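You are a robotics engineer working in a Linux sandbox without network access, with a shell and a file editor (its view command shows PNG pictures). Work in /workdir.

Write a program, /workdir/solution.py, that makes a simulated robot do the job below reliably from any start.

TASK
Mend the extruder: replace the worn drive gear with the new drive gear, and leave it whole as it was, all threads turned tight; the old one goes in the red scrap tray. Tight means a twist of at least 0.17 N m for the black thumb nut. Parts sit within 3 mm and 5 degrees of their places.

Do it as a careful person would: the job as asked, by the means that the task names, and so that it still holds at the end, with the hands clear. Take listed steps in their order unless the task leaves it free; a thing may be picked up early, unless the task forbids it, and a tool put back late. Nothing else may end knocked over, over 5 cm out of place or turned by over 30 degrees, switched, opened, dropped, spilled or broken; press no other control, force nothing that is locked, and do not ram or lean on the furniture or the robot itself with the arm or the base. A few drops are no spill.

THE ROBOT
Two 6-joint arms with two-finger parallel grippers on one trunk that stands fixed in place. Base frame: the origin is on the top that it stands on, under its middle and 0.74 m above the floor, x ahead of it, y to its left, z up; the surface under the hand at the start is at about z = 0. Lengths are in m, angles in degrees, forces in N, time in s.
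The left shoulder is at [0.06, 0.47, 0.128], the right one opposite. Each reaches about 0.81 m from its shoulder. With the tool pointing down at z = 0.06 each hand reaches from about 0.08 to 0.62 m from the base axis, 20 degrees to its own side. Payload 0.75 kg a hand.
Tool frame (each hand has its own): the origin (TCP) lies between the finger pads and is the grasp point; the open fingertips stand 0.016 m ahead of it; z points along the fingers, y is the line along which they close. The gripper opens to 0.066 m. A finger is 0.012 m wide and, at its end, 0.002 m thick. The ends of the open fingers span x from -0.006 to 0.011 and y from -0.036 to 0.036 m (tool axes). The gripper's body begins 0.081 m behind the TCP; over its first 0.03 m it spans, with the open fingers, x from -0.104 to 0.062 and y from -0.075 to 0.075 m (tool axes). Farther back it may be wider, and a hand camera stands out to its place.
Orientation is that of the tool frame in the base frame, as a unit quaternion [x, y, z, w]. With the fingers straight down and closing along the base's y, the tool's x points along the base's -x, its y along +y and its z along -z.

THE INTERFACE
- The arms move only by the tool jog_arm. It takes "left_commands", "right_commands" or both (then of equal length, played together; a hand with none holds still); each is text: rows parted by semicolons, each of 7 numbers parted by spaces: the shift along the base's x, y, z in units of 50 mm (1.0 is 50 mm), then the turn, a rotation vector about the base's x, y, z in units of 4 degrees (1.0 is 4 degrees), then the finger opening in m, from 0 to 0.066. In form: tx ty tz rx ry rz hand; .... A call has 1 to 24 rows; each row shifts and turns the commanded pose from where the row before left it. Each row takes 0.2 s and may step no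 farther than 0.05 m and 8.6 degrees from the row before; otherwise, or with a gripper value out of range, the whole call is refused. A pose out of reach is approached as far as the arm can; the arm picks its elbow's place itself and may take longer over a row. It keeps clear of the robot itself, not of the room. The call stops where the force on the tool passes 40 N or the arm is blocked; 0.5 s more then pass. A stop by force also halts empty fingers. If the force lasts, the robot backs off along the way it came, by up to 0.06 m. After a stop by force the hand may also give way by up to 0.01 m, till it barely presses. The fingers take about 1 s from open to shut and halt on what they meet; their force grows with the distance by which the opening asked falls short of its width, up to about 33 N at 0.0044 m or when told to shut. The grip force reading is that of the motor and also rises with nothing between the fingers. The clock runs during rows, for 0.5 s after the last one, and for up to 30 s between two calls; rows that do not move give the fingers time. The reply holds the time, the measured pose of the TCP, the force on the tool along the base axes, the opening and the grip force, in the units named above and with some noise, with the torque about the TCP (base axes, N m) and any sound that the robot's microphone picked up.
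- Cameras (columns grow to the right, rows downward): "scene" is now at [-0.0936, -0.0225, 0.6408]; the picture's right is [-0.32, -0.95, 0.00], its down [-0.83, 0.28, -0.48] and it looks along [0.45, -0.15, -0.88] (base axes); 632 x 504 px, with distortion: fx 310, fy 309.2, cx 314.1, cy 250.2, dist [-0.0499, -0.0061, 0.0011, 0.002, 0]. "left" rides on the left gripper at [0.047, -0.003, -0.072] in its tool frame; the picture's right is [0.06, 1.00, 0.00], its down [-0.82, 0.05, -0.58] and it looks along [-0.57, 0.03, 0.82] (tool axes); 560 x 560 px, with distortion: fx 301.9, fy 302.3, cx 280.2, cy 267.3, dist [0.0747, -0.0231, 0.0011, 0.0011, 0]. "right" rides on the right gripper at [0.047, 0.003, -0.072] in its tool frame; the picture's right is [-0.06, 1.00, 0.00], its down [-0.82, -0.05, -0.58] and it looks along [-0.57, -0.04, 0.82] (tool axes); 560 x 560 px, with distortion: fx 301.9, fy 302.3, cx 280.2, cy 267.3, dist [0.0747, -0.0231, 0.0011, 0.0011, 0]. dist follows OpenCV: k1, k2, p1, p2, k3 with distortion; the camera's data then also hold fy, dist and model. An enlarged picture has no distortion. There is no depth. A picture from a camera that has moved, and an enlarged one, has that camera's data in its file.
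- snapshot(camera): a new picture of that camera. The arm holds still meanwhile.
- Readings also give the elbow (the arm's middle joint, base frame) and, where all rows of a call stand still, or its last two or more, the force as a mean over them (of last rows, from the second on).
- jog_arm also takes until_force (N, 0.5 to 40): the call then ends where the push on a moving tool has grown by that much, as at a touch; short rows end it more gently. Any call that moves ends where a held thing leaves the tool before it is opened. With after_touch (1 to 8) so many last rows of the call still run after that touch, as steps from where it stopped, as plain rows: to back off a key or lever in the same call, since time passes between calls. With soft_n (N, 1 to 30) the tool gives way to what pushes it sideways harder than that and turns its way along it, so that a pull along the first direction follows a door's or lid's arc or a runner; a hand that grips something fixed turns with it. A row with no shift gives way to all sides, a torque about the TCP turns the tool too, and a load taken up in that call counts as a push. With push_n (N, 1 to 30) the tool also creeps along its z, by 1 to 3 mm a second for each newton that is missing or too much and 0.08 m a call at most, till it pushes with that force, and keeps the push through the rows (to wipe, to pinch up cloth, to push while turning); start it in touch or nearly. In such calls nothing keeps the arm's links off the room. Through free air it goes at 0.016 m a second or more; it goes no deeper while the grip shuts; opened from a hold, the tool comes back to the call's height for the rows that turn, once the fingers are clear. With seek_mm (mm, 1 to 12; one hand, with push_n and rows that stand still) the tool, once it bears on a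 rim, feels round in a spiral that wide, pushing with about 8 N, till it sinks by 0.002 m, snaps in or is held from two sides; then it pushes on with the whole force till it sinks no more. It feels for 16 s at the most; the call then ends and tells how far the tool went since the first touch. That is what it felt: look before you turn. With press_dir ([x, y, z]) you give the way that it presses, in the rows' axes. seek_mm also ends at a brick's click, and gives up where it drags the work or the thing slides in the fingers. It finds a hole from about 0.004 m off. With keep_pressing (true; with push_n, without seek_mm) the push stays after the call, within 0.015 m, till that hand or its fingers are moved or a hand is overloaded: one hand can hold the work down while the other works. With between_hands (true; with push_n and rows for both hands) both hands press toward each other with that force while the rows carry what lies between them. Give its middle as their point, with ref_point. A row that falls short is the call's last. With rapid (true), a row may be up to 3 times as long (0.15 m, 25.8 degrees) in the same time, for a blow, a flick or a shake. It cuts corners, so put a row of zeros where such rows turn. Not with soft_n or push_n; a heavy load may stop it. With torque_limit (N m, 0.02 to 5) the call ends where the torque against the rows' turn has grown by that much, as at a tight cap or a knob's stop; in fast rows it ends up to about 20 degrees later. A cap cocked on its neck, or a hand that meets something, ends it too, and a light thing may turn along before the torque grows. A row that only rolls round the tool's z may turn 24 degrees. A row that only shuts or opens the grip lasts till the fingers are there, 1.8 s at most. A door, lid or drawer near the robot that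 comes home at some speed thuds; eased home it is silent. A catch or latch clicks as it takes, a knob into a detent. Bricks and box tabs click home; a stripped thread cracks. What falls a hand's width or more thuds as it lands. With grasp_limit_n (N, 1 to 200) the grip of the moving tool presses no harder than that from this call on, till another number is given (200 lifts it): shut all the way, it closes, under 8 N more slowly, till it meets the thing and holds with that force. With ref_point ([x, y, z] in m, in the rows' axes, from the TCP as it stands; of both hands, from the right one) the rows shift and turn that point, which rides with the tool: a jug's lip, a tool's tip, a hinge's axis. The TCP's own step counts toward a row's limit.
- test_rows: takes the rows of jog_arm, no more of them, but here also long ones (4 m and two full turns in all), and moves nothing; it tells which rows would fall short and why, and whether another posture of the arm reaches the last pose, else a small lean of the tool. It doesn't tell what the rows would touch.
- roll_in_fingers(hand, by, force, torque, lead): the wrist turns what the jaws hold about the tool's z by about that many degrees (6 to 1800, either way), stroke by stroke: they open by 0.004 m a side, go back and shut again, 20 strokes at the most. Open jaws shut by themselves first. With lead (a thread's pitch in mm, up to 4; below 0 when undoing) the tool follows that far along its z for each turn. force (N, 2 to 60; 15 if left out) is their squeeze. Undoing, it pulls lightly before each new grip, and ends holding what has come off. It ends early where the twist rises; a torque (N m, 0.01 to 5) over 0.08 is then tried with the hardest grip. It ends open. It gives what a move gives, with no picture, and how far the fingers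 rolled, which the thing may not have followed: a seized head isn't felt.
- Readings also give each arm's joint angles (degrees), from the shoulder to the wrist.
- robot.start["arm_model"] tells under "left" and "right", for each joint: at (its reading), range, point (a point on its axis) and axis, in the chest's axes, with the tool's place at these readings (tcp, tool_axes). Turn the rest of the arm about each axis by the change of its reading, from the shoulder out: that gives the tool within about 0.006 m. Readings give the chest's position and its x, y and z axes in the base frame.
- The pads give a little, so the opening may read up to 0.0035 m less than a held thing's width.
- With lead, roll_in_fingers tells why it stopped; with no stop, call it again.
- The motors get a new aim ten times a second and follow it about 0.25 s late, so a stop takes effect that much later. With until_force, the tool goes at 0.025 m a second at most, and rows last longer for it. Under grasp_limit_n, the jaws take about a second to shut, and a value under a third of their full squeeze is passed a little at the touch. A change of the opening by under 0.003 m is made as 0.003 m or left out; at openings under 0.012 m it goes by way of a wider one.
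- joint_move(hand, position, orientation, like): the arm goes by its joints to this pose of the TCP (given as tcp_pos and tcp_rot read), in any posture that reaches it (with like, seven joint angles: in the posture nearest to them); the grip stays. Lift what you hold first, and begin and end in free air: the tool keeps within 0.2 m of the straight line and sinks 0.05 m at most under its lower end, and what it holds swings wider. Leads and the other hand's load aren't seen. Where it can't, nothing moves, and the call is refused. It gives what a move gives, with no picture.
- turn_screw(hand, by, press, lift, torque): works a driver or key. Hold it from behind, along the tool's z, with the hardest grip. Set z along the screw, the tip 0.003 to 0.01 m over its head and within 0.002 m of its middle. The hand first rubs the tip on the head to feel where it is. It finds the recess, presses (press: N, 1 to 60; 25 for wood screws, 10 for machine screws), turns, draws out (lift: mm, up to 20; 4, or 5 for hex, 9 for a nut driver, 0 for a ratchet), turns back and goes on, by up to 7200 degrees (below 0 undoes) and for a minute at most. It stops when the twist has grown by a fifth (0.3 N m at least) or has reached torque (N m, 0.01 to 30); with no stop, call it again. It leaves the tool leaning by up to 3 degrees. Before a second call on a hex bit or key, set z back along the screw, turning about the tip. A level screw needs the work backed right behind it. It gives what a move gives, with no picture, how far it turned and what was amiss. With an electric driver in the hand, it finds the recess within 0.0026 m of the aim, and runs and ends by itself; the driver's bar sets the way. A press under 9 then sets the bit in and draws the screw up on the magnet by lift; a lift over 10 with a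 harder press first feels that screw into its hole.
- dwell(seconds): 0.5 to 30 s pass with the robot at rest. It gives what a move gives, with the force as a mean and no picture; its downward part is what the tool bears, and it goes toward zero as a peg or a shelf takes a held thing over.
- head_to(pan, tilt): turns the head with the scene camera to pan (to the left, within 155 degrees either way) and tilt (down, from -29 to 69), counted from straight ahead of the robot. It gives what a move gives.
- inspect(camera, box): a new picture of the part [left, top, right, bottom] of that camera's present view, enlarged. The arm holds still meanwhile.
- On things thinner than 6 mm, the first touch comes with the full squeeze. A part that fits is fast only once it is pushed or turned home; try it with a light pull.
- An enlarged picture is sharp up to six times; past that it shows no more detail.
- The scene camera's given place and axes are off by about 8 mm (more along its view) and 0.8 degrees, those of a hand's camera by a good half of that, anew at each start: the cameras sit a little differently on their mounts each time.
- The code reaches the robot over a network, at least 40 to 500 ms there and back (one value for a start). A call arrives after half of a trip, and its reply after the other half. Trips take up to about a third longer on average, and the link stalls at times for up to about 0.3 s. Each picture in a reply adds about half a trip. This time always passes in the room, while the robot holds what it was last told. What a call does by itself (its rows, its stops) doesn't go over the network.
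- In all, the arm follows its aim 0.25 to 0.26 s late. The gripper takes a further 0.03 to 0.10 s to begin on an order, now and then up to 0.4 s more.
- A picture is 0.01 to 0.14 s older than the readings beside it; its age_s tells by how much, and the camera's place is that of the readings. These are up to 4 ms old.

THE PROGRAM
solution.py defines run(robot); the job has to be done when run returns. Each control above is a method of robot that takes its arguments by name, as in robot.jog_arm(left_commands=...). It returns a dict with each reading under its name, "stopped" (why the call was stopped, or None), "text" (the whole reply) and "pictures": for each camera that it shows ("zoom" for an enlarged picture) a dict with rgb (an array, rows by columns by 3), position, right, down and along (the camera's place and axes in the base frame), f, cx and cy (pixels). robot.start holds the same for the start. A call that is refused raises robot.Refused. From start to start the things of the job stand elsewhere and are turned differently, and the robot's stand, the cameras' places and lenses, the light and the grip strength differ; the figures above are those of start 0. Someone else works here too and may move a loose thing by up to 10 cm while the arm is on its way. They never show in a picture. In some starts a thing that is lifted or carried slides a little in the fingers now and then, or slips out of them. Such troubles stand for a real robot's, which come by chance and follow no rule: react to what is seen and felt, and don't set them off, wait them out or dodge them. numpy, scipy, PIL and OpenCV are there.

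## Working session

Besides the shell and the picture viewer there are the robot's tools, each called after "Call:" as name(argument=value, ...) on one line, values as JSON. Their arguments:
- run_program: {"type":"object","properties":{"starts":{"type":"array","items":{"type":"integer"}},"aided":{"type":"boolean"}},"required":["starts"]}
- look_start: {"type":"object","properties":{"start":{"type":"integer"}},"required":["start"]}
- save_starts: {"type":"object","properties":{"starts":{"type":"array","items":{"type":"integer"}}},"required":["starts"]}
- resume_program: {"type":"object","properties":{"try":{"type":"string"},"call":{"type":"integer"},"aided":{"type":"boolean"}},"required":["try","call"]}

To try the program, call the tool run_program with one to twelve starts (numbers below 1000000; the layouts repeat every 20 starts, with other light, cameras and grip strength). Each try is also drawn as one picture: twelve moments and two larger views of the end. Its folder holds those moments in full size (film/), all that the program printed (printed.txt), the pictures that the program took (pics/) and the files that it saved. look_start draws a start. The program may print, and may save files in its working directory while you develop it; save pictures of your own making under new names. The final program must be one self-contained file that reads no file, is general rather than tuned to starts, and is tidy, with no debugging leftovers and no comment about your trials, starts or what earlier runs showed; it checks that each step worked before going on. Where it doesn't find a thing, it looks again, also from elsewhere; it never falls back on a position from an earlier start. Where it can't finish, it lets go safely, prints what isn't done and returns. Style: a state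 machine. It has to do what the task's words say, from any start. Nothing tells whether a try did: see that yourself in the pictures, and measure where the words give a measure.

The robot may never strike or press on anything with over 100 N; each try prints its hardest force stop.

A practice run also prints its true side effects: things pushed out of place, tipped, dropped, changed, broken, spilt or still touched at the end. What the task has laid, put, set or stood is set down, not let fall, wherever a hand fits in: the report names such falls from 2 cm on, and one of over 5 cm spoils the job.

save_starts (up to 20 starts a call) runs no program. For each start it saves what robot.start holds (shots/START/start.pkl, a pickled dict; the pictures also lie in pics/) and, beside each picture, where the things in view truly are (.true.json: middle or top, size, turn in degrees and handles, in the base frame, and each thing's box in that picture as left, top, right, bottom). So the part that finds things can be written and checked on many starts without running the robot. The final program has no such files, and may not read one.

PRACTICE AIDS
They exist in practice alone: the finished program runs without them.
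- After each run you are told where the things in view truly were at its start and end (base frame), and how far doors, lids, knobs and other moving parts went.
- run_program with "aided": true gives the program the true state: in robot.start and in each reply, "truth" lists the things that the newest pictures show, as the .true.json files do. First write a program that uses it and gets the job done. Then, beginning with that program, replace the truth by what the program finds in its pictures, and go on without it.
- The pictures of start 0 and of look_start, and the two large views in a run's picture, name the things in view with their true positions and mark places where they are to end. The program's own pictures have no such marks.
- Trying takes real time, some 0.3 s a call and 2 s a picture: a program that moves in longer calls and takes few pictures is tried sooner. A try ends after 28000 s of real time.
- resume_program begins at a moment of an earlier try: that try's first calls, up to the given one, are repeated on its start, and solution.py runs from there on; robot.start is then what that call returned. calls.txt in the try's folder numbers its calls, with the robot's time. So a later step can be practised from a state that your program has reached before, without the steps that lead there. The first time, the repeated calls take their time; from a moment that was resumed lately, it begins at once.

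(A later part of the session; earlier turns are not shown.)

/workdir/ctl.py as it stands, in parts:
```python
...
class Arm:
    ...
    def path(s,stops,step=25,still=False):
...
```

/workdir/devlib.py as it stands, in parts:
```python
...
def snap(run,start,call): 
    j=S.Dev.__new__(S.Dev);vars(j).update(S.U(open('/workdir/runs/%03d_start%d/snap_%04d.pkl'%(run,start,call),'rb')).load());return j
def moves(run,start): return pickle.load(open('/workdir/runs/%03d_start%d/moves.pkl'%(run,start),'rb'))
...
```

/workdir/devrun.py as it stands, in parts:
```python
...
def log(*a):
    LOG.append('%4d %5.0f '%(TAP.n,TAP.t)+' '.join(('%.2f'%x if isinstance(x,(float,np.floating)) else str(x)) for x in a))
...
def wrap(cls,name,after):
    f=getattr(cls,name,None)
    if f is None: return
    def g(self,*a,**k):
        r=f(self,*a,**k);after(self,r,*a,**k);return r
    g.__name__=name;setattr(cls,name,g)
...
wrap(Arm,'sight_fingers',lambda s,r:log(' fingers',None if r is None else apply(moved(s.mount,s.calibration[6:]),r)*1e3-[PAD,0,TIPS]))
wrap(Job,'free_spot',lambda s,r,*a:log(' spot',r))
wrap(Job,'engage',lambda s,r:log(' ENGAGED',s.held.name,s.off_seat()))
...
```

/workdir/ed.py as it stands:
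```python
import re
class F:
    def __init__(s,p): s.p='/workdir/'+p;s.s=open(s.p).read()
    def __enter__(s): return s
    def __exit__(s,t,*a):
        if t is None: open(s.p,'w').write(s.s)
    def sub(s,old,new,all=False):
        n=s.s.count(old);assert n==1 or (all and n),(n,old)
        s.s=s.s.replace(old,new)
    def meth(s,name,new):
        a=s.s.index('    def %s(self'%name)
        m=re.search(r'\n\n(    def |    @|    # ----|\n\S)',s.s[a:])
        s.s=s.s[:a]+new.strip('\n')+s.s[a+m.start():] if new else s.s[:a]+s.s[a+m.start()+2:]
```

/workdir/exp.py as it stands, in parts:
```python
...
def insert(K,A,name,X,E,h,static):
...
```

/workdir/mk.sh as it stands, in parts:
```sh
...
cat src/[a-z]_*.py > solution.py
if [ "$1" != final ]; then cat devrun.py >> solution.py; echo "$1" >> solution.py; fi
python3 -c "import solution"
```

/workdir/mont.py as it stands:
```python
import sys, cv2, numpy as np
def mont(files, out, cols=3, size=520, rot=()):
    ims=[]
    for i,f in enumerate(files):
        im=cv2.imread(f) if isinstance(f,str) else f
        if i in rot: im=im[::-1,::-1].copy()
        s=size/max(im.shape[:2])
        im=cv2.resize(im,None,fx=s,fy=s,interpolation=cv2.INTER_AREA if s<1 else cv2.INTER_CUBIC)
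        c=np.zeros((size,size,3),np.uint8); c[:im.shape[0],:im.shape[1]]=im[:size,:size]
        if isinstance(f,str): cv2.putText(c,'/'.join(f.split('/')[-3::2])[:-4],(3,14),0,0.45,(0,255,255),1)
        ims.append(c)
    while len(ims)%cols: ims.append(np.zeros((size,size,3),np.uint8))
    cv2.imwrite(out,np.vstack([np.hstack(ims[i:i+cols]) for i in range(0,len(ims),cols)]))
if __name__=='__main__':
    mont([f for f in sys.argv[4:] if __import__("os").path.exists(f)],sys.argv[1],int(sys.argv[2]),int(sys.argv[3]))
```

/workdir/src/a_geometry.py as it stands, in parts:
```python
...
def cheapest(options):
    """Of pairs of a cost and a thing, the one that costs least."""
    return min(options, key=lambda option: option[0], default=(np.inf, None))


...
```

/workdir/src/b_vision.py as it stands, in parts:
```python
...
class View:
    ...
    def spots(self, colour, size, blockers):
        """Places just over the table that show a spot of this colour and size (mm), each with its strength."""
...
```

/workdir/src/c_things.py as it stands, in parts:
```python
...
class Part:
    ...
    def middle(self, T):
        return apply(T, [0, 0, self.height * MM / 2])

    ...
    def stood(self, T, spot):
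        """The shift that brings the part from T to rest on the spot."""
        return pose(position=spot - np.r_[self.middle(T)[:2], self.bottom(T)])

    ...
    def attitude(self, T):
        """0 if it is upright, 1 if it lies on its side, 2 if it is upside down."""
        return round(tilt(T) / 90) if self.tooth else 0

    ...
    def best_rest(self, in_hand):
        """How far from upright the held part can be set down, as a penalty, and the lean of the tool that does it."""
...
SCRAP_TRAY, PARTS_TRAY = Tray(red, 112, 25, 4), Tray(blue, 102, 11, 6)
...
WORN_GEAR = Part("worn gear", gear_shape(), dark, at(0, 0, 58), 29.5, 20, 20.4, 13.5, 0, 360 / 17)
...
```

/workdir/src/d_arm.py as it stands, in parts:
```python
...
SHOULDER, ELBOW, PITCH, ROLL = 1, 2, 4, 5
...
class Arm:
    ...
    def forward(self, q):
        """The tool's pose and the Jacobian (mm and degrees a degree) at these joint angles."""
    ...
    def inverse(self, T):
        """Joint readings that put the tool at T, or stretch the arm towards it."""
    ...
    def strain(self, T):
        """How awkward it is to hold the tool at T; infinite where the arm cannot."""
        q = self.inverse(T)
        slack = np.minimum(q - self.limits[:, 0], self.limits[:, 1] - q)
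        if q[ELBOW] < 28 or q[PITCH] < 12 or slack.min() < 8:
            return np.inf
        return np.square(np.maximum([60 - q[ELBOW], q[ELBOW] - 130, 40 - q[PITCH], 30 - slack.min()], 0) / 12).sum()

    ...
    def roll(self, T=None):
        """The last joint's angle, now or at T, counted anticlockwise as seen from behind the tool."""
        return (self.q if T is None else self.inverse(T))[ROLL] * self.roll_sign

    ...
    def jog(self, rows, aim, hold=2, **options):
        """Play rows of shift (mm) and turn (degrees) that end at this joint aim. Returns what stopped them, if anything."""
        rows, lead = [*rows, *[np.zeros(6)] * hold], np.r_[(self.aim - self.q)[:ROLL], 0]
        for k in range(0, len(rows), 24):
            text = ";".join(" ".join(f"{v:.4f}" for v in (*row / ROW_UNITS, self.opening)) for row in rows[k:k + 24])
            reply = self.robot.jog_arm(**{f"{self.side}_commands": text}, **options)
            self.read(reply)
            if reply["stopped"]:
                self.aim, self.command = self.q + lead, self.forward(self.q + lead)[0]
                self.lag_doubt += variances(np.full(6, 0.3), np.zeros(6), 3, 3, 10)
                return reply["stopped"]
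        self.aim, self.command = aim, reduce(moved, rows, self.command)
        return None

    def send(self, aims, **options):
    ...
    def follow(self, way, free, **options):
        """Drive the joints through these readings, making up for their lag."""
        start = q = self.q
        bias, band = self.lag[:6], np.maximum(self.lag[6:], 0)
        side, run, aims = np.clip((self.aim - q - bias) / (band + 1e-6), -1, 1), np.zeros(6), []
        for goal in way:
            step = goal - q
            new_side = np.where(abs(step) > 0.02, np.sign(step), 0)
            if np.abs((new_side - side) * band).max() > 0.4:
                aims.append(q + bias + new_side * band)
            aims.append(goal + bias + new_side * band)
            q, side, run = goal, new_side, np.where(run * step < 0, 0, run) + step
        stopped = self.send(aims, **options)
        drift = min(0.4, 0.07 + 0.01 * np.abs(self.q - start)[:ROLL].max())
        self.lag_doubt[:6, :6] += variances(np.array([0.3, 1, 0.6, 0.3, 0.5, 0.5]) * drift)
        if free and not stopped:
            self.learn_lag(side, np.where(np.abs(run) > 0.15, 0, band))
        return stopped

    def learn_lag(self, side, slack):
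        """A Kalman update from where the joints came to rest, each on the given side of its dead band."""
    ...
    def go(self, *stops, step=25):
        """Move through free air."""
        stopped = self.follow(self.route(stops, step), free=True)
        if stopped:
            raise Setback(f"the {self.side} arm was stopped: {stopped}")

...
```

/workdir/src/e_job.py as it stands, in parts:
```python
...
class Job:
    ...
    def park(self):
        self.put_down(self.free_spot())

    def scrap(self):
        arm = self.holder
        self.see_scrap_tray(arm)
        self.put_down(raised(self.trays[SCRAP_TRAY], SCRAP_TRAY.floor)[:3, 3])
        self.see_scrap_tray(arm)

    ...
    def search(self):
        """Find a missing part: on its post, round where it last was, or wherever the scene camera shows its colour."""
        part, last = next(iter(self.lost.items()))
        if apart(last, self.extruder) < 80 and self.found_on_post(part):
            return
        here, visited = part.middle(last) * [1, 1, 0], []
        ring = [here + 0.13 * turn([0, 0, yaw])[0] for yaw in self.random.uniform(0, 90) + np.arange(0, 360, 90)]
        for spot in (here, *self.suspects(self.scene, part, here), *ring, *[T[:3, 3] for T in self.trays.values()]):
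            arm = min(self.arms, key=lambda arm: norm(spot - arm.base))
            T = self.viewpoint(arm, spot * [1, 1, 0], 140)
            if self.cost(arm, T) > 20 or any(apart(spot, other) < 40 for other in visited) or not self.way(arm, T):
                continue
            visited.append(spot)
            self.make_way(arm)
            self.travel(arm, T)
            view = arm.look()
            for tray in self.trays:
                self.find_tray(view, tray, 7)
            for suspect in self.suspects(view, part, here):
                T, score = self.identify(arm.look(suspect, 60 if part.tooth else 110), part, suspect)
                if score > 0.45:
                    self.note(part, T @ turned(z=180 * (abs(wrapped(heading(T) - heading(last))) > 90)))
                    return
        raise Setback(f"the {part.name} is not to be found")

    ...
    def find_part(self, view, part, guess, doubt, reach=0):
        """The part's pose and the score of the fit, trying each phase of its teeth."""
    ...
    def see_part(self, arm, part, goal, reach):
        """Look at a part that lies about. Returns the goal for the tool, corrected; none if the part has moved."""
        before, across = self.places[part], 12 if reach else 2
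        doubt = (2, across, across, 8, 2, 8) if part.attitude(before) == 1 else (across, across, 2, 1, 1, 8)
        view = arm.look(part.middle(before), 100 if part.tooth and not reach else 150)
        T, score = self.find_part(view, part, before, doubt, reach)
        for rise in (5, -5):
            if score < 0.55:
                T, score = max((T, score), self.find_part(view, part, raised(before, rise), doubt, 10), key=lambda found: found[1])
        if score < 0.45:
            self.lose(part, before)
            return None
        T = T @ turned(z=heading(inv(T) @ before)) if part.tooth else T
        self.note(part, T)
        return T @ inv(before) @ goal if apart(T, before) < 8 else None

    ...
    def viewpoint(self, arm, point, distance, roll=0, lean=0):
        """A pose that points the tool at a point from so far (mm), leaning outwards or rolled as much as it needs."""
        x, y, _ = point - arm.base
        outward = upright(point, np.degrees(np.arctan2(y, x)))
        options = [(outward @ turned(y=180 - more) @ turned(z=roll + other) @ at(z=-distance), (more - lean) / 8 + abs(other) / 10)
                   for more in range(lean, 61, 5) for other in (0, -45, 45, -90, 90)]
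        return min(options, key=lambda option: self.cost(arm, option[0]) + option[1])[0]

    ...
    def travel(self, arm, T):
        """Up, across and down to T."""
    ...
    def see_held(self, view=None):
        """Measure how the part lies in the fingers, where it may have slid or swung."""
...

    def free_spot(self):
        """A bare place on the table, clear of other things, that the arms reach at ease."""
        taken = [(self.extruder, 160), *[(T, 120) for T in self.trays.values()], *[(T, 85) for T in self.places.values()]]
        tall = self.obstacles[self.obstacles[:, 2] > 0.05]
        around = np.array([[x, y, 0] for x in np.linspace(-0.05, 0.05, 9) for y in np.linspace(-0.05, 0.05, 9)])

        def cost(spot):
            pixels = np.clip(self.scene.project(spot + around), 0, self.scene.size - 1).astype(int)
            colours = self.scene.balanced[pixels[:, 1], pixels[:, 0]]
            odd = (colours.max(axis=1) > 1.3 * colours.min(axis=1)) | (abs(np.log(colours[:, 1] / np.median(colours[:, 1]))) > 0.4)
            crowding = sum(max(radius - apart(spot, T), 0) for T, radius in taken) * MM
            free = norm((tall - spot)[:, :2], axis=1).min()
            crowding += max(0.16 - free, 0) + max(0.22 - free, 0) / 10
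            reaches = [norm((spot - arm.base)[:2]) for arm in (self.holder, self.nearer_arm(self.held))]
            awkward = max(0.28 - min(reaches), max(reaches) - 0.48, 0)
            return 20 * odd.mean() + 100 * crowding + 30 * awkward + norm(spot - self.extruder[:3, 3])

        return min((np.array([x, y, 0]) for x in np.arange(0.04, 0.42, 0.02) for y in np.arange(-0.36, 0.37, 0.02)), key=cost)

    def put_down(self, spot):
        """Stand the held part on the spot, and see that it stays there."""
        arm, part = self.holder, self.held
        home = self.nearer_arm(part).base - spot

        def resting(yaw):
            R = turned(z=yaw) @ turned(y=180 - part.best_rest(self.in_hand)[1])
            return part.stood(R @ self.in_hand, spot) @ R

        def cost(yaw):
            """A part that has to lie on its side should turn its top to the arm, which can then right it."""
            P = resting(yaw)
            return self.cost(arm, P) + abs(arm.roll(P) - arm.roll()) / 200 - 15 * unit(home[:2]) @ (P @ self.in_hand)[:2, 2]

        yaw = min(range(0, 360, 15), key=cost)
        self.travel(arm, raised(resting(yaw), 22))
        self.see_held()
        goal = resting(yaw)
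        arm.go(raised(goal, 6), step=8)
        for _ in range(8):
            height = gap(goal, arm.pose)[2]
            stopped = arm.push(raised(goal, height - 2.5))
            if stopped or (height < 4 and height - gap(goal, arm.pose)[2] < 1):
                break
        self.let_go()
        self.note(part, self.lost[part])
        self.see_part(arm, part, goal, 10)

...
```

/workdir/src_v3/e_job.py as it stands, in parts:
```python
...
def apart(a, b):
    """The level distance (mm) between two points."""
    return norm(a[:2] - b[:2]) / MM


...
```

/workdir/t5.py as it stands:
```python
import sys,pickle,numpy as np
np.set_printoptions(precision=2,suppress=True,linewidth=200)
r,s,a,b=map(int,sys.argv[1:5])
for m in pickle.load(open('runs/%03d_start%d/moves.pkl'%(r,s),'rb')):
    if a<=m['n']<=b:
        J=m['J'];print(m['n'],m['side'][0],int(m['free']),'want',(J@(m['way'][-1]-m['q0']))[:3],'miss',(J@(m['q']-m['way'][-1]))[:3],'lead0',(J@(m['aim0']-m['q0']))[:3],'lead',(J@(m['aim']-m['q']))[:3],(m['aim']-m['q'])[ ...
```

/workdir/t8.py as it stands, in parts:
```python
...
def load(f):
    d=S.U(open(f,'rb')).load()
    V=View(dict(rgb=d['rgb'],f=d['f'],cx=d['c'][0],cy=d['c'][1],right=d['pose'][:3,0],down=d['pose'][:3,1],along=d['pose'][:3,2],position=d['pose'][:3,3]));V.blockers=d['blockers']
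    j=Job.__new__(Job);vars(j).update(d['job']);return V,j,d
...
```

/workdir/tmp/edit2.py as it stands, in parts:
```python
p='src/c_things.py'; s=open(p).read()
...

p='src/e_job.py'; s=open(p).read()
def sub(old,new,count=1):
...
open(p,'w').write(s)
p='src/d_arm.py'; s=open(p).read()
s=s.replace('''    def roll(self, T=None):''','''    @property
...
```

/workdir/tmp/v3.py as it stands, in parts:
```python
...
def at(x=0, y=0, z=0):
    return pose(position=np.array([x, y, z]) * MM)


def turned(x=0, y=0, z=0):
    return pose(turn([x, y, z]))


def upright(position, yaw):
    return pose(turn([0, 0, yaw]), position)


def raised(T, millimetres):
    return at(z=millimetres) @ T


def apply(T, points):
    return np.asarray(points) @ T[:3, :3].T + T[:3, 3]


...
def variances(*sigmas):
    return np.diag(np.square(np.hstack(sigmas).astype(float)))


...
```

```bash
cd /workdir && cut -c1-200 runs/042_start12/log.txt | sed -n 12,75p; python3 mont.py tmp/m.png 4 450 $(ls runs/042_start12/v0*.jpg | sed -n 4,11p)
```

```text
 241   445  identify new gear 0.67 [325.59 175.7   11.26   0.13  -0.99   0.01] ([0.323, 0.173, 0.011], -172.0, 90)
 241   445 == pick_up 
 241   445  plan left [321.59 175.34  23.09] [ 0.57  0.06 -0.82] [ 62.22  14.97 121.25 -47.29  45.35 112.21]
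 244   453  part new gear 0.61 [ 0.61 -2.02  1.54 -1.07  4.72 -1.37] ([0.323, 0.173, 0.011], -172.0, 90)
 248   461    settle [-0.12 -0.07  0.15]
 249   461  part new gear 0.52 [-0.23  0.17  0.31 -0.58  6.3  -0.66] ([0.323, 0.173, 0.011], -172.0, 90)
 249   461  part new gear 0.54 [ 0.12  0.13 -4.43 -0.77  3.85 -0.97] ([0.323, 0.173, 0.011], -172.0, 90)
 249   461  part new gear 0.56 [-0.19  0.42  4.84  0.04  8.05  1.23] ([0.323, 0.173, 0.011], -172.0, 90)
 253   468    settle [ 0.49 -0.72  1.04]
 254   469  shut new gear 19.80 [ 2.97 10.   11.47] [ 62.27  15.   121.04 -47.21  45.43 111.89]
 256   471  part new gear 0.55 [-0.28  0.13  0.15 -1.36  7.78  0.33] ([0.324, 0.173, 0.03], -172.0, 90)
 256   471  part new gear 0.55 [-0.39  0.11  0.19 -0.33 -0.07  0.48] ([0.324, 0.173, 0.03], -172.0, 90)
 256   471  part new gear 0.55 [-0.2   0.11  0.15  0.27 -5.16  0.18] ([0.324, 0.173, 0.03], -172.0, 90)
 256   471  part new gear 0.55 [-0.5   0.1   0.23  0.71 -7.92  0.67] ([0.324, 0.173, 0.03], -172.0, 90)
 256   471  part new gear 0.55 [-0.08  0.12  0.15 -0.74  2.7   0.02] ([0.324, 0.173, 0.03], -172.0, 90)
 256   471  part new gear 0.54 [-0.56  0.1   0.26 -0.78  3.02  0.66] ([0.324, 0.173, 0.03], -172.0, 90)
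 256   471  part new gear 0.54 [ 0.04  0.17  0.18 -1.86 12.54  0.05] ([0.324, 0.173, 0.03], -172.0, 90)
 256   471  held 0.55 [ 3.11 10.13 11.18] [-0.01 -1.    0.  ] w 19.80
 256   471 == park new gear
 256   471  spot [0.04 0.28 0.  ]
 260   486  part new gear 0.55 [ 0.12 -0.    0.31 -0.28 -0.36 -0.07] ([0.037, 0.274, 0.038], 0.0, 88)
 260   486  part new gear 0.55 [  0.22  -0.01   0.34  -0.03 -13.38  -0.49] ([0.037, 0.274, 0.038], 0.0, 88)
 260   486  part new gear 0.55 [-0.01  0.    0.24 -0.15 -8.26 -0.41] ([0.037, 0.274, 0.038], 0.0, 88)
 260   486  part new gear 0.56 [ 0.32 -0.01  0.42 -0.14 -5.46 -0.14] ([0.037, 0.274, 0.038], 0.0, 88)
 260   486  part new gear 0.55 [-0.11  0.01  0.26 -0.4   4.73  0.02] ([0.037, 0.274, 0.038], 0.0, 88)
 260   486  part new gear 0.56 [ 0.43 -0.01  0.53 -0.24  4.43  0.28] ([0.037, 0.274, 0.038], 0.0, 88)
 260   486  part new gear 0.55 [-0.27  0.01  0.24 -0.31 -5.15 -0.37] ([0.037, 0.274, 0.038], 0.0, 88)
 260   486  held 0.56 [ 3.22 10.12 10.9 ] [-0.01 -1.    0.01] w 19.80
 262   491    push [-0.89  1.8  -2.02] F [  0.4 -11.5  -3.6] tw 0.00 w 19.80 off [-126.88  209.58  -40.6   -89.88   -0.36   -0.22]
 263   493    push [-1.12  0.77 -2.59] F [-1.  -1.2  3.3] tw -0.04 w 19.80 off [-126.68  210.66  -40.57  -89.57   -0.31   -0.22]
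 264   494    push [-1.12  0.68 -2.42] F [-0.1  0.3  2.5] tw -0.03 w 19.80 off [-126.67  210.76  -40.66  -89.55   -0.31   -0.22]
 265   496    push [-1.11  0.64 -2.42] F [0.2 0.1 2.5] tw -0.02 w 19.80 off [-126.68  210.79  -40.73  -89.59   -0.3    -0.22]
 266   497    push [-0.73  0.57 -2.42] F [1.4 0.9 1.4] tw -0.15 w 19.80 off [-127.09  210.85  -40.8   -89.61   -0.14   -0.22]
 267   499    push [-0.72  0.55 -2.44] F [-0.1 -0.3  3.8] tw -0.05 w 19.80 off [-127.1   210.87  -40.86  -89.6    -0.15   -0.22]
 268   500    push [-0.72  0.46 -2.42] F [ 0.6 -0.6  3. ] tw -0.07 w 19.80 off [-127.09  210.97  -40.95  -89.58   -0.15   -0.22]
 269   502    push [-0.79  0.49 -2.41] F [-1.   0.3  2.5] tw -0.06 w 19.80 off [-127.02  210.94  -41.05  -89.54   -0.16   -0.22]
 272   506  part new gear 0.65 [ -3.43   0.45  -5.81   1.59 -12.21  -1.23] ([0.032, 0.275, 0.011], 0.0, 90)
 272   506 == pick_up 
 272   506  plan left [ 37.69 292.56  21.17] [-0.01 -0.44 -0.9 ] [ 101.04  -35.23  168.72  -10.62   23.08 -153.45]
 276   516  part new gear 0.71 [  1.12  -0.55  -2.09   0.22 -13.03  -0.27] ([0.032, 0.275, 0.011], 0.0, 90)
 282   529    settle [ -5.51   7.99 -41.32]
 283   529  part new gear 0.60 [ 0.13  0.09  0.12 -0.24  1.61  0.94] ([0.032, 0.275, 0.011], 0.0, 90)
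 288   543    settle [-10.74   4.6  -39.37]
 290   547 SETBACK the fingers missed the new gear
 290   547 == regroup 
 290   547 == survey 
 296   564 SAID ['taken']
 297   564  scene [ 167.92   58.36    0.5  -131.35    0.35] ([0.167, 0.061, 0.051], -131.0, 0)
 297   564  leaflet [[0.36 0.04 0.01]] ([0.457, 0.062, 0.133], -77.0, 0)
 297   564  tray red True [ 219.51 -178.03    0.     53.57    0.  ] ([0.222, -0.181, 0.013], -126.0, 0)
 297   564  tray blue True [230.69 224.59   0.     0.91   0.  ] ([0.229, 0.223, 0.006], -88.0, 0)
 297   564 == pick_up 
 297   564  plan left [ 38.52 292.08  19.26] [ 0.   -0.44 -0.9 ] [ 101.39  -34.26  168.74  -12.66   22.55 -150.18]
 301   580  part new gear 0.72 [ 0.   -0.13 -0.89  0.3   4.59 -0.38] ([0.032, 0.275, 0.011], 0.0, 90)
 307   598    settle [-12.26   1.01 -33.43]
 308   598  part new gear 0.64 [-0.06  0.02  1.11 -0.87  4.77  0.52] ([0.032, 0.275, 0.011], 0.0, 90)
 313   612    settle [-15.48  -2.99 -31.29]
 315   616 SETBACK the fingers missed the new gear
 315   616 == regroup 
 315   616 == survey 
 321   633 SAID ['taken']
 322   633  scene [ 167.92   58.36    0.5  -131.35    0.35] ([0.167, 0.061, 0.051], -131.0, 0)
 322   633  leaflet [[0.36 0.04 0.01]] ([0.457, 0.062, 0.133], -77.0, 0)
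 322   633  tray red True [ 219.67 -177.71    0.     53.61    0.  ] ([0.222, -0.181, 0.013], -126.0, 0)
```

```bash
cd /workdir && python3 - <<'EOF'
import pickle,glob,numpy as np
np.set_printoptions(precision=1,suppress=True,linewidth=200)
rows=[]
for f in glob.glob('runs/0[34][0-9]_start*/moves.pkl'):
    if int(f[5:8])<39: continue
    for m in pickle.load(open(f,'rb')):
        if m['free'] and not m['stopped']:
            miss=(m['J']@(m['q']-m['way'][-1]))[:3]
            rows.append((m['way'][-1][2],m['way'][-1][1],np.linalg.norm(miss),int(f[5:8])))
r=np.array(rows)
for lo in range(30,175,10):
    s=r[(r[:,0]>=lo)&(r[:,0]<lo+10)]
    if len(s): print(lo,len(s),np.percentile(s[:,2],[50,90,100]),s[:,1].min(),s[:,1].max())
EOF
python3 - <<'EOF'
import sys;sys.path.insert(0,'/workdir')
from ed import F
with F('src/d_arm.py') as f:
    f.sub('if q[ELBOW] < 28 or q[PITCH] < 12','if not 28 < q[ELBOW] < 152 or q[PITCH] < 12')
with F('src/e_job.py') as f:
    f.sub('self.put_down(self.free_spot())','self.put_down(self.free_spots())')
    f.sub('self.put_down(raised(self.trays[SCRAP_TRAY], SCRAP_TRAY.floor)[:3, 3])','self.put_down([(0, raised(self.trays[SCRAP_TRAY], SCRAP_TRAY.floor)[:3, 3])])')
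    f.sub('''    def free_spot(self):
        """A bare place on the table, clear of other things, that the arms reach at ease."""''','''    def free_spots(self):
        """Bare places on the table, each with a penalty for being crowded or awkward to reach."""''')
    f.sub('''        return min((np.array([x, y, 0]) for x in np.arange(0.04, 0.42, 0.02) for y in np.arange(-0.36, 0.37, 0.02)), key=cost)
''','''        spots = []
        for spot in sorted((np.array([x, y, 0]) for x in np.arange(0.04, 0.42, 0.02) for y in np.arange(-0.36, 0.37, 0.02)), key=cost):
            if len(spots) < 30 and all(apart(spot, other) > 35 for other in spots):
                spots.append(spot)
        return [(cost(spot), spot) for spot in spots]
''')
    a=f.s.index('    def put_down(self'); b=f.s.index('        arm.go(raised(goal, 6), step=8)')
    f.s=f.s[:a]+'''    def put_down(self, spots):
        """Set the held part down, as upright as the grip allows, on the best of the spots, and see that it stays there."""
        arm, part = self.holder, self.held
        lean = part.best_rest(self.in_hand)[1]

        def resting(spot, yaw):
            R = turned(z=yaw) @ turned(y=180 - lean)
            return part.stood(R @ self.in_hand, spot) @ R

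        def cost(spot, yaw):
            P = resting(spot, yaw)
            T, total = P @ self.in_hand, self.cost(arm, P) + abs(arm.roll(P) - arm.roll()) / 200
            if part.attitude(T) == 1 and part is not WORN_GEAR:      # an arm has to get at its top to right it
                righting = upright(part.middle(T), np.degrees(np.arctan2(-T[1, 2], -T[0, 2]))) @ turned(y=140) @ at(z=-12)
                total += min(40, *[self.cost(other, righting) for other in self.arms])
            return total

        _, place = cheapest((penalty + cost(spot, yaw), (spot, yaw)) for penalty, spot in spots for yaw in range(0, 360, 15))
        self.travel(arm, raised(resting(*place), 22))
        self.see_held()
        lean = np.clip(part.best_rest(self.in_hand)[1], lean - 15, lean + 15)
        goal = resting(*place)
'''+f.s[b:]
    f.sub('''        for rise in (5, -5):
            if score < 0.55:
                T, score = max((T, score), self.find_part(view, part, raised(before, rise), doubt, 10), key=lambda found: found[1])
''','''        for rise in (5, -5) if score < 0.55 else ():
            other, better = self.find_part(view, part, raised(before, rise), doubt, 10)
            if better > score + 0.08:
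                T, score = other, better
''')
    f.sub('if stopped or (height < 4 and height','if stopped or (height < 6 and height')
with F('devrun.py') as f:
    f.sub("wrap(Job,'free_spot',lambda s,r,*a:log(' spot',r))","wrap(Job,'free_spots',lambda s,r,*a:log(' spots',[(round(c,1),(p[:2]*1e3).round().tolist()) for c,p in r[:8]]))")
EOF
sh mk.sh 'MAXSET=5;RESUME=(42,12,256)'; python3 - <<'EOF'
from devlib import *
import time
j=snap(42,12,256)
def tr(a,T): print(T,a.inverse(T),(T@j.in_hand)[:3,2]);raise SystemExit
j.travel=tr
t=time.time();sp=j.free_spots();print([(round(c,1),(p[:2]*1e3).round().tolist()) for c,p in sp],time.time()-t)
try: j.put_down(sp)
finally: print(time.time()-t)
EOF
```

```text
40 22 [2.6 6.9 8.7] 37.50907657059606 42.4623460266053
50 135 [ 1.7  4.5 13. ] 28.34220721759907 42.214407636347794
60 255 [  1.9   5.1 200.5] 23.60633309645542 41.32647918805245
70 398 [ 1.8  4.5 10.5] 17.401812857920763 37.32318618675978
80 364 [  1.5   3.6 350.5] 9.948375653033134 34.06855770171905
90 85 [  1.6   4.4 400.3] 2.8395635737260227 26.475176942108384
100 126 [1.4 3.8 7. ] -6.459078168213871 24.91650602332208
110 227 [  2.3  51.5 385.6] -19.506932774491762 20.087400967828312
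120 133 [  1.5   3.9 338.7] -23.862972431673615 15.225988162866228
130 56 [1.5 3.8 5.2] -31.6012211405846 3.58894369480128
140 17 [ 2.2 32.4 43.7] -46.04670258014345 -8.812400709425363
160 48 [42.2 48.2 60.2] -46.494038583955216 -33.87065869334436
[(np.float64(3.5), [40.0, 280.0]), (np.float64(3.7), [220.0, 360.0]), (np.float64(4.0), [120.0, -100.0]), (np.float64(4.2), [40.0, 320.0]), (np.float64(4.5), [40.0, 160.0]), (np.float64(4.7), [80.0, -140.0]), (np.float64(4.9), [260.0, 360.0]), (np.float64(5.2), [180.0, 340.0]), (np.float64(5.3), [40.0, -160.0]), (np.float64(5.3), [40.0, 240.0]), (np.float64(5.5), [260.0, -60.0]), (np.float64(5.6), [80.0, -180.0]), (np.float64(6.1), [300.0, 360.0]), (np.float64(6.1), [40.0, 200.0]), (np.float64(6.2), [40.0, -200.0]), (np.float64(6.2), [40.0, 120.0]), (np.float64(6.6), [160.0, -80.0]), (np.float64(6.6), [80.0, -220.0]), (np.float64(6.7), [220.0, -60.0]), (np.float64(6.8), [340.0, 360.0]), (np.float64(7.0), [80.0, -100.0]), (np.float64(7.0), [120.0, -140.0]), (np.float64(7.2), [40.0, -240.0]), (np.float64(7.4), [80.0, 140.0]), (np.float64(7.8), [260.0, -20.0]), (np.float64(7.8), [40.0, -120.0]), (np.float64(7.8), [80.0, -260.0]), (np.float64(8.1), [120.0, -260.0]), (np.float64(8.2), [120.0, 200.0]), (np.float64(8.5), [40.0, -280.0])] 0.08625507354736328
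[[ 0.    1.   -0.    0.04]
 [ 1.   -0.   -0.    0.16]
 [-0.    0.   -1.    0.04]
 [ 0.    0.    0.    1.  ]] [ 91.56   3.19 123.93   4.19  54.58   5.42] [-1.   -0.01 -0.  ]
1.6517975330352783
```

```bash
cd /workdir && python3 - <<'EOF'
import pickle,glob,numpy as np
np.set_printoptions(precision=1,suppress=True,linewidth=200)
for f in sorted(glob.glob('runs/0[34][0-9]_start*/moves.pkl')):
    if int(f[5:8])<39: continue
    for m in pickle.load(open(f,'rb')):
        if m['free'] and not m['stopped']:
            miss=(m['J']@(m['q']-m['way'][-1]))[:3]
            if np.linalg.norm(miss)>11 and '042' not in f: print(f[5:17],m['n'],m['side'],miss,m['way'][-1],m['q'],m['lag'][[0,1,2,7,8]])
EOF
grep -n -A12 '^#30[234] ' runs/041_start12/texts.txt | grep -v -E 'right_|left_w|left_op|left_gr' | cut -c1-250 | head -40
```

```text
039_start2/m 272 right [  1.1   0.4 -13. ] [54.7 35.5 53.5  3.4 87.2 -1.2] [54.5 36.4 54.4  3.7 86.1 -1.4] [ 0.1 -0.9  0.5  1.1  0.3]
040_start11/ 2 right [-1.9 -0.4 11.1] [ 30.6 -19.3 115.2   0.   84.1  30.6] [ 30.6 -20.1 113.7   0.2  85.9  30.8] [ 0.  -1.  -0.2  1.1  0.3]
040_start12/ 2 right [-0.  -1.1 12.7] [ 30.6 -19.2 115.2   0.   84.1  30.5] [ 30.2 -20.  113.4   0.2  85.9  30.1] [ 0.  -1.  -0.2  1.1  0.3]
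040_start8/m 1 left [-0.5  3.5 12.2] [ 30.6 -19.2 115.2   0.   84.1  30.5] [ 29.8 -20.2 113.7   0.2  86.   29.8] [ 0.  -1.  -0.2  1.1  0.3]
041_start12/ 323 left [112.7 157.7  51.3] [ 99.1  41.3  68.5  45.   69.3 -92.2] [ 87.7   6.1 100.4  30.9  69.6 -45.3] [-0.  -0.5  0.5  1.   0.2]
041_start12/ 326 left [ 69.6 101.3  79.3] [ 28.5 -18.9 114.9   4.2  85.7  32.3] [ 11.5   3.9  72.6  -2.4 118.1  56.2] [ 3.   3.  -3.   1.   0.1]
041_start12/ 328 right [ 109.6 -118.7  -10.3] [117.4  26.5  69.4   2.3  85.3  -0.9] [105.2   0.7 102.8   2.4  77.9  21.9] [-0.1 -0.2 -0.5  1.   0.3]
041_start12/ 332 right [ 111.  -100.3   12.2] [ 29.3 -19.2 115.4   2.3  85.1  29.6] [ 9.7 -3.1 94.6  2.1 88.5 38.2] [ 3.   3.  -3.   1.1  0.1]
041_start12/ 334 left [ 35.8 382.6  31.5] [163.   10.1 115.3   2.4  90.2  -0.8] [ 64.6 -42.6 138.3 -26.1 105.8  28.1] [ 3.  -3.   3.   1.   0.1]
041_start12/ 336 right [ 79.8 -93.9   3.9] [ 29.3 -19.2 115.4   2.3  85.1  29.6] [  8.9  -6.5 101.    4.   89.4  38. ] [ 3.  -3.   3.   1.3 -0.1]
041_start12/ 338 left [-30.4 298.6 157. ] [161.2 -21.6 128.9   4.2  74.5   1.8] [ 31.8 -33.5 111.4  -3.5 125.4  10.9] [ 3.   3.  -3.   1.2  0. ]
041_start12/ 342 right [ 83.3 -85.7   4.2] [ 29.3 -19.2 115.4   2.3  85.1  29.6] [ 10.1  -6.2 100.5   4.   89.2  39.2] [ 3.  -3.   3.   1.3 -0.1]
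041_start12/ 344 left [-139.1  154.   155.6] [ 46.   -5.7 116.1   4.2  56.3   1.8] [ 27.1 -20.8 104.5   1.2 113.1  27.9] [3.  3.  3.  1.1 0.1]
041_start12/ 348 right [ 83.9 -83.2   1. ] [ 29.3 -19.2 115.4   2.3  85.1  29.6] [ 10.5  -5.9 100.7   3.9  88.9  39.6] [ 3.  -3.   3.   1.4 -0.1]
041_start12/ 349 left [-279.5   54.9  120.4] [ 2.  15.8 86.   4.2 79.9  1.8] [ 16.8 -20.2  99.1  -1.9 125.3  28.2] [3.  3.  0.3 1.1 0.1]
041_start12/ 352 left [-78.9  74.6 119.9] [ 28.5 -18.9 114.9   4.2  85.7  32.3] [ 16.6 -20.2  98.9  -1.9 125.4  28.2] [ 2.1  3.  -3.   1.1  0.1]
041_start12/ 354 right [-249.6 -117.1  -56.4] [161.3 -17.8 125.8   2.3  73.2  -0.9] [ -3.1 -66.9 144.1  -6.1 103.7 -85.5] [ 3.  -3.   3.   1.4 -0.1]
041_start12/ 360 right [ 180.8 -132.2  -92. ] [ 29.3 -19.2 115.4   2.3  85.1  29.6] [ 10.1  38.1  29.3   6.2 111.7  93.2] [ 3.   3.  -3.   2.2 -0.7]
041_start12/ 361 left [-255.3  240.7  192.7] [ 82.7  16.6  99.  -12.1  64.6  89.9] [ 16.6 -20.   98.8  -1.9 125.5  28.2] [3.  3.  0.9 0.6 0.2]
041_start12/ 363 right [ 146.5 -143.8 -107.6] [ 29.3 -19.2 115.4   2.3  85.1  29.6] [  9.9  43.1  17.8   6.7 117.6  95.9] [ 3.  -3.   3.   2.2 -0.7]
041_start12/ 365 left [-188.5  247.9  117.7] [72.9 13.5 88.4  4.2 79.8  1.8] [ 21.1 -20.1  99.4   1.1 123.9  27.8] [ 3.   3.  -0.7  1.5 -0.1]
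041_start12/ 367 left [-77.3  70.2 120.4] [ 28.5 -18.9 114.9   4.2  85.7  32.3] [ 17.6 -20.1  98.3   0.1 125.3  26.7] [ 3.   2.  -3.   1.4  0.2]
041_start12/ 369 right [ 150.2 -144.5 -108.9] [ 29.3 -19.2 115.4   2.3  85.1  29.6] [  9.8  43.1  18.1   6.7 116.7  96.6] [ 3.  -3.   1.1  2.1 -0.7]
041_start12/ 374 right [ 141.6 -146.8 -106. ] [ 29.3 -19.2 115.4   2.3  85.1  29.6] [  9.8  43.5  15.8   6.7 117.9  96.9] [ 3.  -3.  -0.   2.1 -0.6]
041_start12/ 375 left [-207.6  247.3  124.7] [72.9 13.5 88.4  4.2 79.8  1.8] [ 17.5 -20.1  98.    0.1 125.4  26.6] [3.  3.  0.3 1.2 0.2]
041_start12/ 377 left [-77.8  71.7 121.3] [ 28.5 -18.9 114.9   4.2  85.7  32.3] [ 16.8 -20.1  98.   -0.  125.4  26.4] [ 3.   1.6 -3.   1.2  0.3]
041_start12/ 379 right [ 138.1 -148.  -108.7] [ 29.3 -19.2 115.4   2.3  85.1  29.6] [  9.7  44.   14.8   6.7 118.4  97.7] [ 3.  -3.  -1.9  2.  -0.5]
041_start12/ 384 right [ 136.  -149.3 -111.2] [ 29.3 -19.2 115.4   2.3  85.1  29.6] [  9.7  44.4  14.1   6.7 118.6  97.6] [ 3.  -3.  -3.   2.  -0.5]
041_start12/ 385 left [-210.9  247.3  125.5] [72.9 13.5 88.4  4.2 79.8  1.8] [ 16.7 -20.   97.8  -0.1 125.5  26.2] [ 3.   3.  -0.   1.1  0.3]
041_start12/ 387 left [-78.1  73.4 121.8] [ 28.5 -18.9 114.9   4.2  85.7  32.3] [ 15.8 -20.   97.9  -0.2 125.5  25.8] [ 3.   1.7 -3.   1.1  0.3]
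041_start12/ 389 right [ 142.2 -149.2 -128.4] [ 29.3 -19.2 115.4   2.3  85.1  29.6] [  9.7  45.6  15.7   6.8 117.8  97.9] [ 3.  -3.  -3.   1.9 -0.5]
041_start12/ 394 right [ 142.9 -149.8 -126.9] [ 29.3 -19.2 115.4   2.3  85.1  29.6] [  9.6  45.4  15.9   6.8 117.7  98. ] [ 3.  -3.  -2.5  1.9 -0.4]
041_start12/ 395 left [-215.4  246.4  125.3] [72.9 13.5 88.4  4.2 79.8  1.8] [ 15.6 -20.   98.   -0.4 125.5  25.5] [ 3.   3.  -0.3  1.1  0.3]
041_start12/ 397 left [-79.1  75.5 121.8] [ 28.5 -18.9 114.9   4.2  85.7  32.3] [ 14.9 -20.   98.   -0.8 125.5  25.5] [ 3.   1.8 -3.   1.1  0.3]
041_start12/ 399 right [ 131.4 -151.5 -115.4] [ 29.3 -19.2 115.4   2.3  85.1  29.6] [  9.6  45.1  12.8   6.7 119.2  98.8] [ 3.  -3.  -1.8  1.9 -0.4]
924:#302 jog_arm {'left_commands': '-0.0200 0.0480 0.1060 -0.1400 -0.0500 -0.0300 0.0384;-0.1080 0.4540 0.1740 0.2700 0.6900 1.9300 0.0384;-0.1080 0.4520 0.1760 0.2700 0.6600 1.9400 0.0384;-0.1060 0.4520 0.1740 0.2900 0.6300 1.9600 0.0384;-0.1020 0.4
925-t: 559.6
926-left_tcp_pos: [0.2754, 0.336, 0.2014]
927-left_tcp_rot: [-0.04, 0.999, -0.025, -0.026]
929-left_mean force: [3.27, -2.39, -1.92]
933-left_joint angles: [28.8, -19.0, 0.0, 114.8, 4.0, 85.4, 32.9]
934-left_elbow: [0.0242, 0.4898, 0.4311]
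--
949-t: 565.4
950-left_tcp_pos: [0.2753, 0.3362, 0.2019]
951-left_tcp_rot: [-0.041, 0.999, -0.025, -0.026]
956-left_joint angles: [28.7, -19.1, 0.0, 114.8, 4.0, 85.4, 32.9]
957-left_elbow: [0.0231, 0.49, 0.4311]
--
971-t: 569.6
972-left_tcp_pos: [0.2752, 0.3365, 0.2021]
973-left_tcp_rot: [-0.041, 0.999, -0.025, -0.026]
975-left_mean force: [2.96, -1.74, -1.02]
979-left_joint angles: [28.7, -19.1, 0.0, 114.8, 4.0, 85.4, 33.0]
980-left_elbow: [0.0231, 0.49, 0.4311]
```

```bash
cd /workdir && grep -n 'SAID' runs/041_start12/log.txt runs/042_start12/log.txt | grep -v taken | cut -c1-300 | head; grep -A22 -E '^#(323) ' runs/041_start12/texts.txt | cut -c1-200 | grep -v right_; python3 t5.py 42 12 276 296 | cut -c1-220
```

```text
#323 jog_arm {'left_commands': '-0.2140 -0.1940 -0.0300 -0.3700 0.0700 -1.0600 0.0384;-0.2140 -0.1940 -0.0280 -0.3800 0.0900 -1.0600 0.0384;-0.2160 -0.1960 -0.0280 -0.3800 0.0900 -1.0500 0.0384;-0.214
t: 619.3
left_tcp_pos: [-0.0202, 0.0666, 0.1609]
left_tcp_rot: [0.85, 0.462, -0.247, -0.06]
left_wrist_force: [11.0, 29.5, -4.2]
left_wrist_torque: [-2.2, 1.69, 0.65]
left_opening: 0.0381
left_grasp_force: 0.0
left_joint angles: [87.7, 6.1, 0.0, 100.5, 30.9, 69.6, -45.3]
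left_elbow: [0.0638, 0.3791, 0.4198]
left hand out of reach, approached as far as the arm can: row 8 (row 8: the arm would meet the robot's body; short by 0.008 m and 3.0 degrees)
left joints allow a turn about the tool's z of: [0.0, -220.0]
chest position: [-0.0001, -0.0, 0.1279]
chest axes: [[1.0, 0.0, 0.0], [0.0, 1.0, 0.0], [0.0, 0.0, 1.0]]
head pan, tilt: [-4.7, 60.2]
277 l 1 want [  2.19  -8.13 -58.35] miss [-3.66  5.83 55.24] lead0 [  2.14  12.23 -23.31] lead [  3.62  10.91 -64.14] [-3.65  5.18 11.28] lag [ 0.08 -2.21  3.    0.99  0.25] None
278 l 1 want [  6.85  -7.49 -66.6 ] miss [-6.94  0.23 59.75] lead0 [  4.58  14.78 -63.75] lead [  5.38  11.95 -73.75] [-3.57  7.47 12.57] lag [-0.03 -0.32  3.    1.02  0.26] None
279 l 1 want [  7.92   2.52 -59.88] miss [-5.21  0.34 50.98] lead0 [  6.43  15.37 -73.2 ] lead [  4.97  13.11 -75.44] [-3.08  8.5  12.63] lag [-0.18  3.    3.    1.03  0.27] None
280 l 1 want [  5.45   0.76 -51.11] miss [-1.84 -0.56 47.71] lead0 [  5.07  14.69 -75.33] lead [  1.88  13.46 -72.68] [-2.17  7.4  12.88] lag [-0.15  3.    3.    1.04  0.27] None
281 l 1 want [  2.59   0.61 -47.71] miss [-1.12  1.   46.07] lead0 [  2.56  13.71 -72.49] lead [  1.34  12.32 -71.21] [-1.3   6.97 13.01] lag [0.06 3.   3.   1.04 0.28] None
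282 l 1 want [  0.63  -1.06 -46.27] miss [ 0.73  1.18 46.85] lead0 [  0.79  12.18 -71.42] lead [ -0.42  12.41 -72.52] [-1.27  7.05 13.22] lag [0.17 3.   3.   1.04 0.28] None
284 l 1 want [  1.22  -1.23 -46.59] miss [ 0.17  2.57 45.13] lead0 [ -1.09  13.1  -72.46] lead [  0.    11.47 -70.74] [-0.37  6.83 13.14] lag [0.36 3.   3.   1.04 0.29] None
285 l 1 want [ -0.19  -2.62 -45.23] miss [ 1.22  1.95 45.65] lead0 [ -0.11  11.39 -70.89] lead [ -1.14  11.89 -71.73] [ 0.02  6.76 13.39] lag [0.5  3.   3.   1.03 0.29] None
286 l 1 want [ -1.5   -1.65 -45.68] miss [ 1.99  3.19 44.3 ] lead0 [ -1.35  12.34 -71.59] lead [ -1.94  10.99 -70.17] [-0.07  6.64 13.18] lag [0.67 3.   3.   1.03 0.29] None
287 l 1 want [ -2.02  -3.52 -44.69] miss [ 2.89  4.55 45.38] lead0 [ -1.96  10.54 -70.5 ] lead [ -3.06   9.51 -71.57] [ 0.01  6.73 13.47] lag [0.83 3.   3.   1.03 0.3 ] None
288 l 1 want [ -2.55  -4.67 -45.18] miss [ 3.6   5.22 44.97] lead0 [ -2.82   9.38 -71.35] lead [ -3.8    9.46 -71.12] [ 0.68  6.87 13.33] lag [0.97 3.   3.   1.03 0.3 ] None
291 l 1 want [-2.53 31.12 95.93] miss [  3.42 -25.86  35.09] lead0 [ -4.32 -36.75 -85.76] lead [ -6.07  24.72 -54.33] [ 0.43 -7.2  14.6 ] lag [1.07 3.   3.   1.03 0.3 ] None
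294 l 1 want [236.17 201.47  15.34] miss [ -8.76 -31.13  49.34] lead0 [-22.95   2.58 -42.18] lead [  5.36  17.84 -57.9 ] [-2.63 -0.2  11.05] lag [ 1.43 -1.62  3.    1.12  0.2 ] None
```

```bash
cd /workdir && grep -c 'out of reach' runs/0[34][0-9]_start*/texts.txt | grep -v ':0'; grep -h 'out of reach' runs/0[34][0-9]_start*/texts.txt | sed -E 's/[0-9.]+/N/g' | sort | uniq -c; cat runs/04[0-2]_start*/texts.txt | grep -v '^#' | sed -E 's/-?[0-9.]+/N/g' | cut -c1-110 | sort | uniq -c | sort -rn | sed -n 1,60p; grep -B14 -A3 'out of reach' runs/042_start12/texts.txt | grep -E '^#|^t:|out of' | head -12 | cut -c1-200
```

```text
runs/041_start12/texts.txt:25
runs/042_start12/texts.txt:7
     14 left hand out of reach, approached as far as the arm can: row N (row N: joint N at its end (N is at the shoulder); short by N m and N degrees)
      8 left hand out of reach, approached as far as the arm can: row N (row N: the arm would meet the robot's body; short by N m and N degrees)
      8 right hand out of reach, approached as far as the arm can: row N (row N: the arm is stretched; short by N m and N degrees)
      2 right hand out of reach, approached as far as the arm can: row N (row N: the arm would meet the robot's body; short by N m and N degrees)
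   2996 t: N
   2996 right_wrist_torque: [N, N, N]
   2996 right_wrist_force: [N, N, N]
   2996 right_tcp_rot: [N, N, N, N]
   2996 right_tcp_pos: [N, N, N]
   2996 right_opening: N
   2996 right_joint angles: [N, N, N, N, N, N, N]
   2996 right_grasp_force: N
   2996 right_elbow: [N, N, N]
   2996 left_wrist_torque: [N, N, N]
   2996 left_wrist_force: [N, N, N]
   2996 left_tcp_rot: [N, N, N, N]
   2996 left_tcp_pos: [N, N, N]
   2996 left_opening: N
   2996 left_joint angles: [N, N, N, N, N, N, N]
   2996 left_grasp_force: N
   2996 left_elbow: [N, N, N]
   2996 chest position: [N, N, N]
   2996 chest axes: [[N, N, N], [N, N, N], [N, N, N]]
   2987 head pan, tilt: [N, N]
   2564 right_mean force: [N, N, N]
   2564 left_mean force: [N, N, N]
   1663 right joints allow a turn about the tool's z of: [N, N]
   1311 left joints allow a turn about the tool's z of: [N, N]
    847 N times; it has an f, cx and cy of its own
     22 taken
     14 left hand out of reach, approached as far as the arm can: row N (row N: joint N at its end (N is at the should
      9 head pan, tilt: [N, N]#N jog_arm {'left_commands': 'N N N N N N N;N N N N N N N;N N N N N N N;N N N N N N N;N 
      8 right hand out of reach, approached as far as the arm can: row N (row N: the arm is stretched; short by N m an
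      8 left hand out of reach, approached as far as the arm can: row N (row N: the arm would meet the robot's body; s
      4 stopped in row N (right hand): the torque grew by the amount asked; the commanded pose is now the measured one
      3 stopped in row N (left hand): the torque grew by the amount asked; the commanded pose is now the measured one
      2 stopped in row N (left hand): the held thing left the tool; the commanded pose is now the measured one
      2 right hand out of reach, approached as far as the arm can: row N (row N: the arm would meet the robot's body; 
      1 stopped in row N (right hand): the held thing left the tool; the commanded pose is now the measured one
      1 heard: thud
#275 jog_arm {'left_commands': '0.0200 0.0100 -0.5260 0.0000 -0.0600 0.1300 0.0384;0.0280 0.0080 -0.5180 -0.0000 -0.0300 0.1400 0.0384;0.0360 0.0080 -0.5140 -0.0100 -0.0200 0.1100 0.0384;0.0000 0.0000
t: 516.1
left hand out of reach, approached as far as the arm can: row 3 (row 3: the arm would meet the robot's body; short by 0.018 m and 0.0 degrees)
#276 inspect {'camera': 'left', 'box': [130, 69, 430, 369]}
#277 jog_arm {'left_commands': '-0.0240 -0.0760 0.0440 -0.0100 -0.1500 0.0400 0.0384;0.0140 0.0140 -0.1400 0.0400 0.0500 0.0100 0.0384;0.0120 0.0140 -0.1400 0.0400 0.0500 0.0200 0.0384;0.0140 0.0140 -
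t: 518.0
left hand out of reach, approached as far as the arm can: row 3 (row 3: the arm would meet the robot's body; short by 0.007 m and 0.0 degrees)
#278 jog_arm {'left_commands': '-0.1020 -0.2680 0.6500 0.2200 -0.3000 -0.0900 0.0384;0.0180 0.0220 -0.1460 0.0200 0.0300 0.0300 0.0384;0.0180 0.0240 -0.1460 0.0300 0.0300 0.0200 0.0384;0.0200 0.0220 -
t: 520.2
left hand out of reach, approached as far as the arm can: row 7 (row 7: the arm would meet the robot's body; short by 0.004 m and 0.0 degrees)
#279 jog_arm {'left_commands': '-0.0620 -0.2300 0.6100 0.9800 -0.5200 -0.0200 0.0384;0.0200 0.0460 -0.1280 -0.0200 0.0500 0.0100 0.0384;0.0200 0.0460 -0.1260 -0.0300 0.0600 0.0200 0.0384;0.0200 0.0480
t: 522.6
```

```bash
cd /workdir && python3 - <<'EOF'
from ed import F
with F('src/d_arm.py') as f:
    f.sub('''        if not 28 < q[ELBOW] < 152 or q[PITCH] < 12 or slack.min() < 8:
''','''        span = (apply(T @ inv(self.home), self.points[PITCH]) - self.base)[:2]
        to_pole = norm(self.base[:2] + span * np.clip(-self.base[:2] @ span / (span @ span), 0, 1))
        if not 28 < q[ELBOW] < 152 or q[PITCH] < 12 or slack.min() < 8 or to_pole < 0.07:
''')
    f.sub('''            if reply["stopped"]:
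                self.aim, self.command = self.q + lead, self.forward(self.q + lead)[0]
                self.lag_doubt += variances(np.full(6, 0.3), np.zeros(6), 3, 3, 10)
                return reply["stopped"]
        self.aim, self.command = aim, reduce(moved, rows, self.command)
        return None
''','''            if reply["stopped"] or "out of reach" in reply["text"]:
                self.start_afresh(lead)
                return reply["stopped"] or "the pose is out of reach"
        self.aim, self.command = aim, reduce(moved, rows, self.command)
        return None

    def start_afresh(self, lead):
        """Take the commanded pose to be where the arm is, but for this lead of the joints' aim."""
        self.aim, self.command = self.q + lead, self.forward(self.q + lead)[0]
        self.lag_doubt += variances(np.full(6, 0.3), np.zeros(6), 3, 3, 10)
''')
    f.sub('''        if free and not stopped:
            self.learn_lag''','''        if free and not stopped:
            if norm(self.forward(q)[1][:3] @ (self.q - q)) > 30:
                self.start_afresh(bias)
                return "it ended far from its goal"
            self.learn_lag''')
with F('src/e_job.py') as f:
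    f.sub('''            T = self.viewpoint(arm, spot * [1, 1, 0], 140)''','''            T = self.viewpoint(arm, np.array([max(spot[0], 0.05), spot[1], 0]), 140)''')
EOF
sh mk.sh 'MAXSET=5;RESUME=(42,12,256)'
```

```text
(no output)
```

Call:
resume_program(try="042_start12", call=256, aided=true)

```text
start 12: the program ran to its end; ended at 957 s after 258 calls; force stops 0; side effects: none; picture: runs/043_start12/film.png
truly, at the start (base frame, m): extruder middle [0.168, 0.061, 0.051], turned -131.0 degrees; new drive gear middle [0.229, 0.224, 0.016], turned -88.0 degrees; extruder cover middle [0.168, 0.061, 0.084], turned -131.0 degrees; black thumb nut middle [0.152, 0.043, 0.096], turned -131.0 degrees; scrap top [0.222, -0.182, 0.004], turned -126.0 degrees; extruder leaflet middle [0.457, 0.062, 0.133], turned -77.0 degrees; blue parts tray middle [0.229, 0.224, 0.006], turned -88.0 degrees; red scrap tray middle [0.222, -0.182, 0.013], turned -126.0 degrees; teal refill coil middle [0.45, 0.42, 0.018], turned -172.0 degrees
truly, at the end (base frame, m): extruder middle [0.157, 0.077, 0.051], turned -148.0 degrees; new drive gear middle [0.157, 0.076, 0.068], turned 95.0 degrees; extruder cover middle [0.157, 0.077, 0.084], turned -148.0 degrees; black thumb nut middle [0.137, 0.064, 0.096], turned 175.0 degrees; worn drive gear middle [0.222, -0.182, 0.014], turned -120.0 degrees; scrap top [0.222, -0.181, 0.004], turned -126.0 degrees; blue parts tray middle [0.229, 0.223, 0.006], turned -88.0 degrees; red scrap tray middle [0.222, -0.181, 0.013], turned -126.0 degrees; teal refill coil middle [0.45, 0.42, 0.018], turned -172.0 degrees; extruder leaflet middle [0.457, 0.062, 0.133], turned -77.0 degrees
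256 park
270 pick_up
280 fit
310 pick_up
318 fit
349 pick_up
359 fit
381 tighten
  twist on the nut: 0.42 N m
510 check
the extruder is mended
calls 514 pics 42 cpu 20
```

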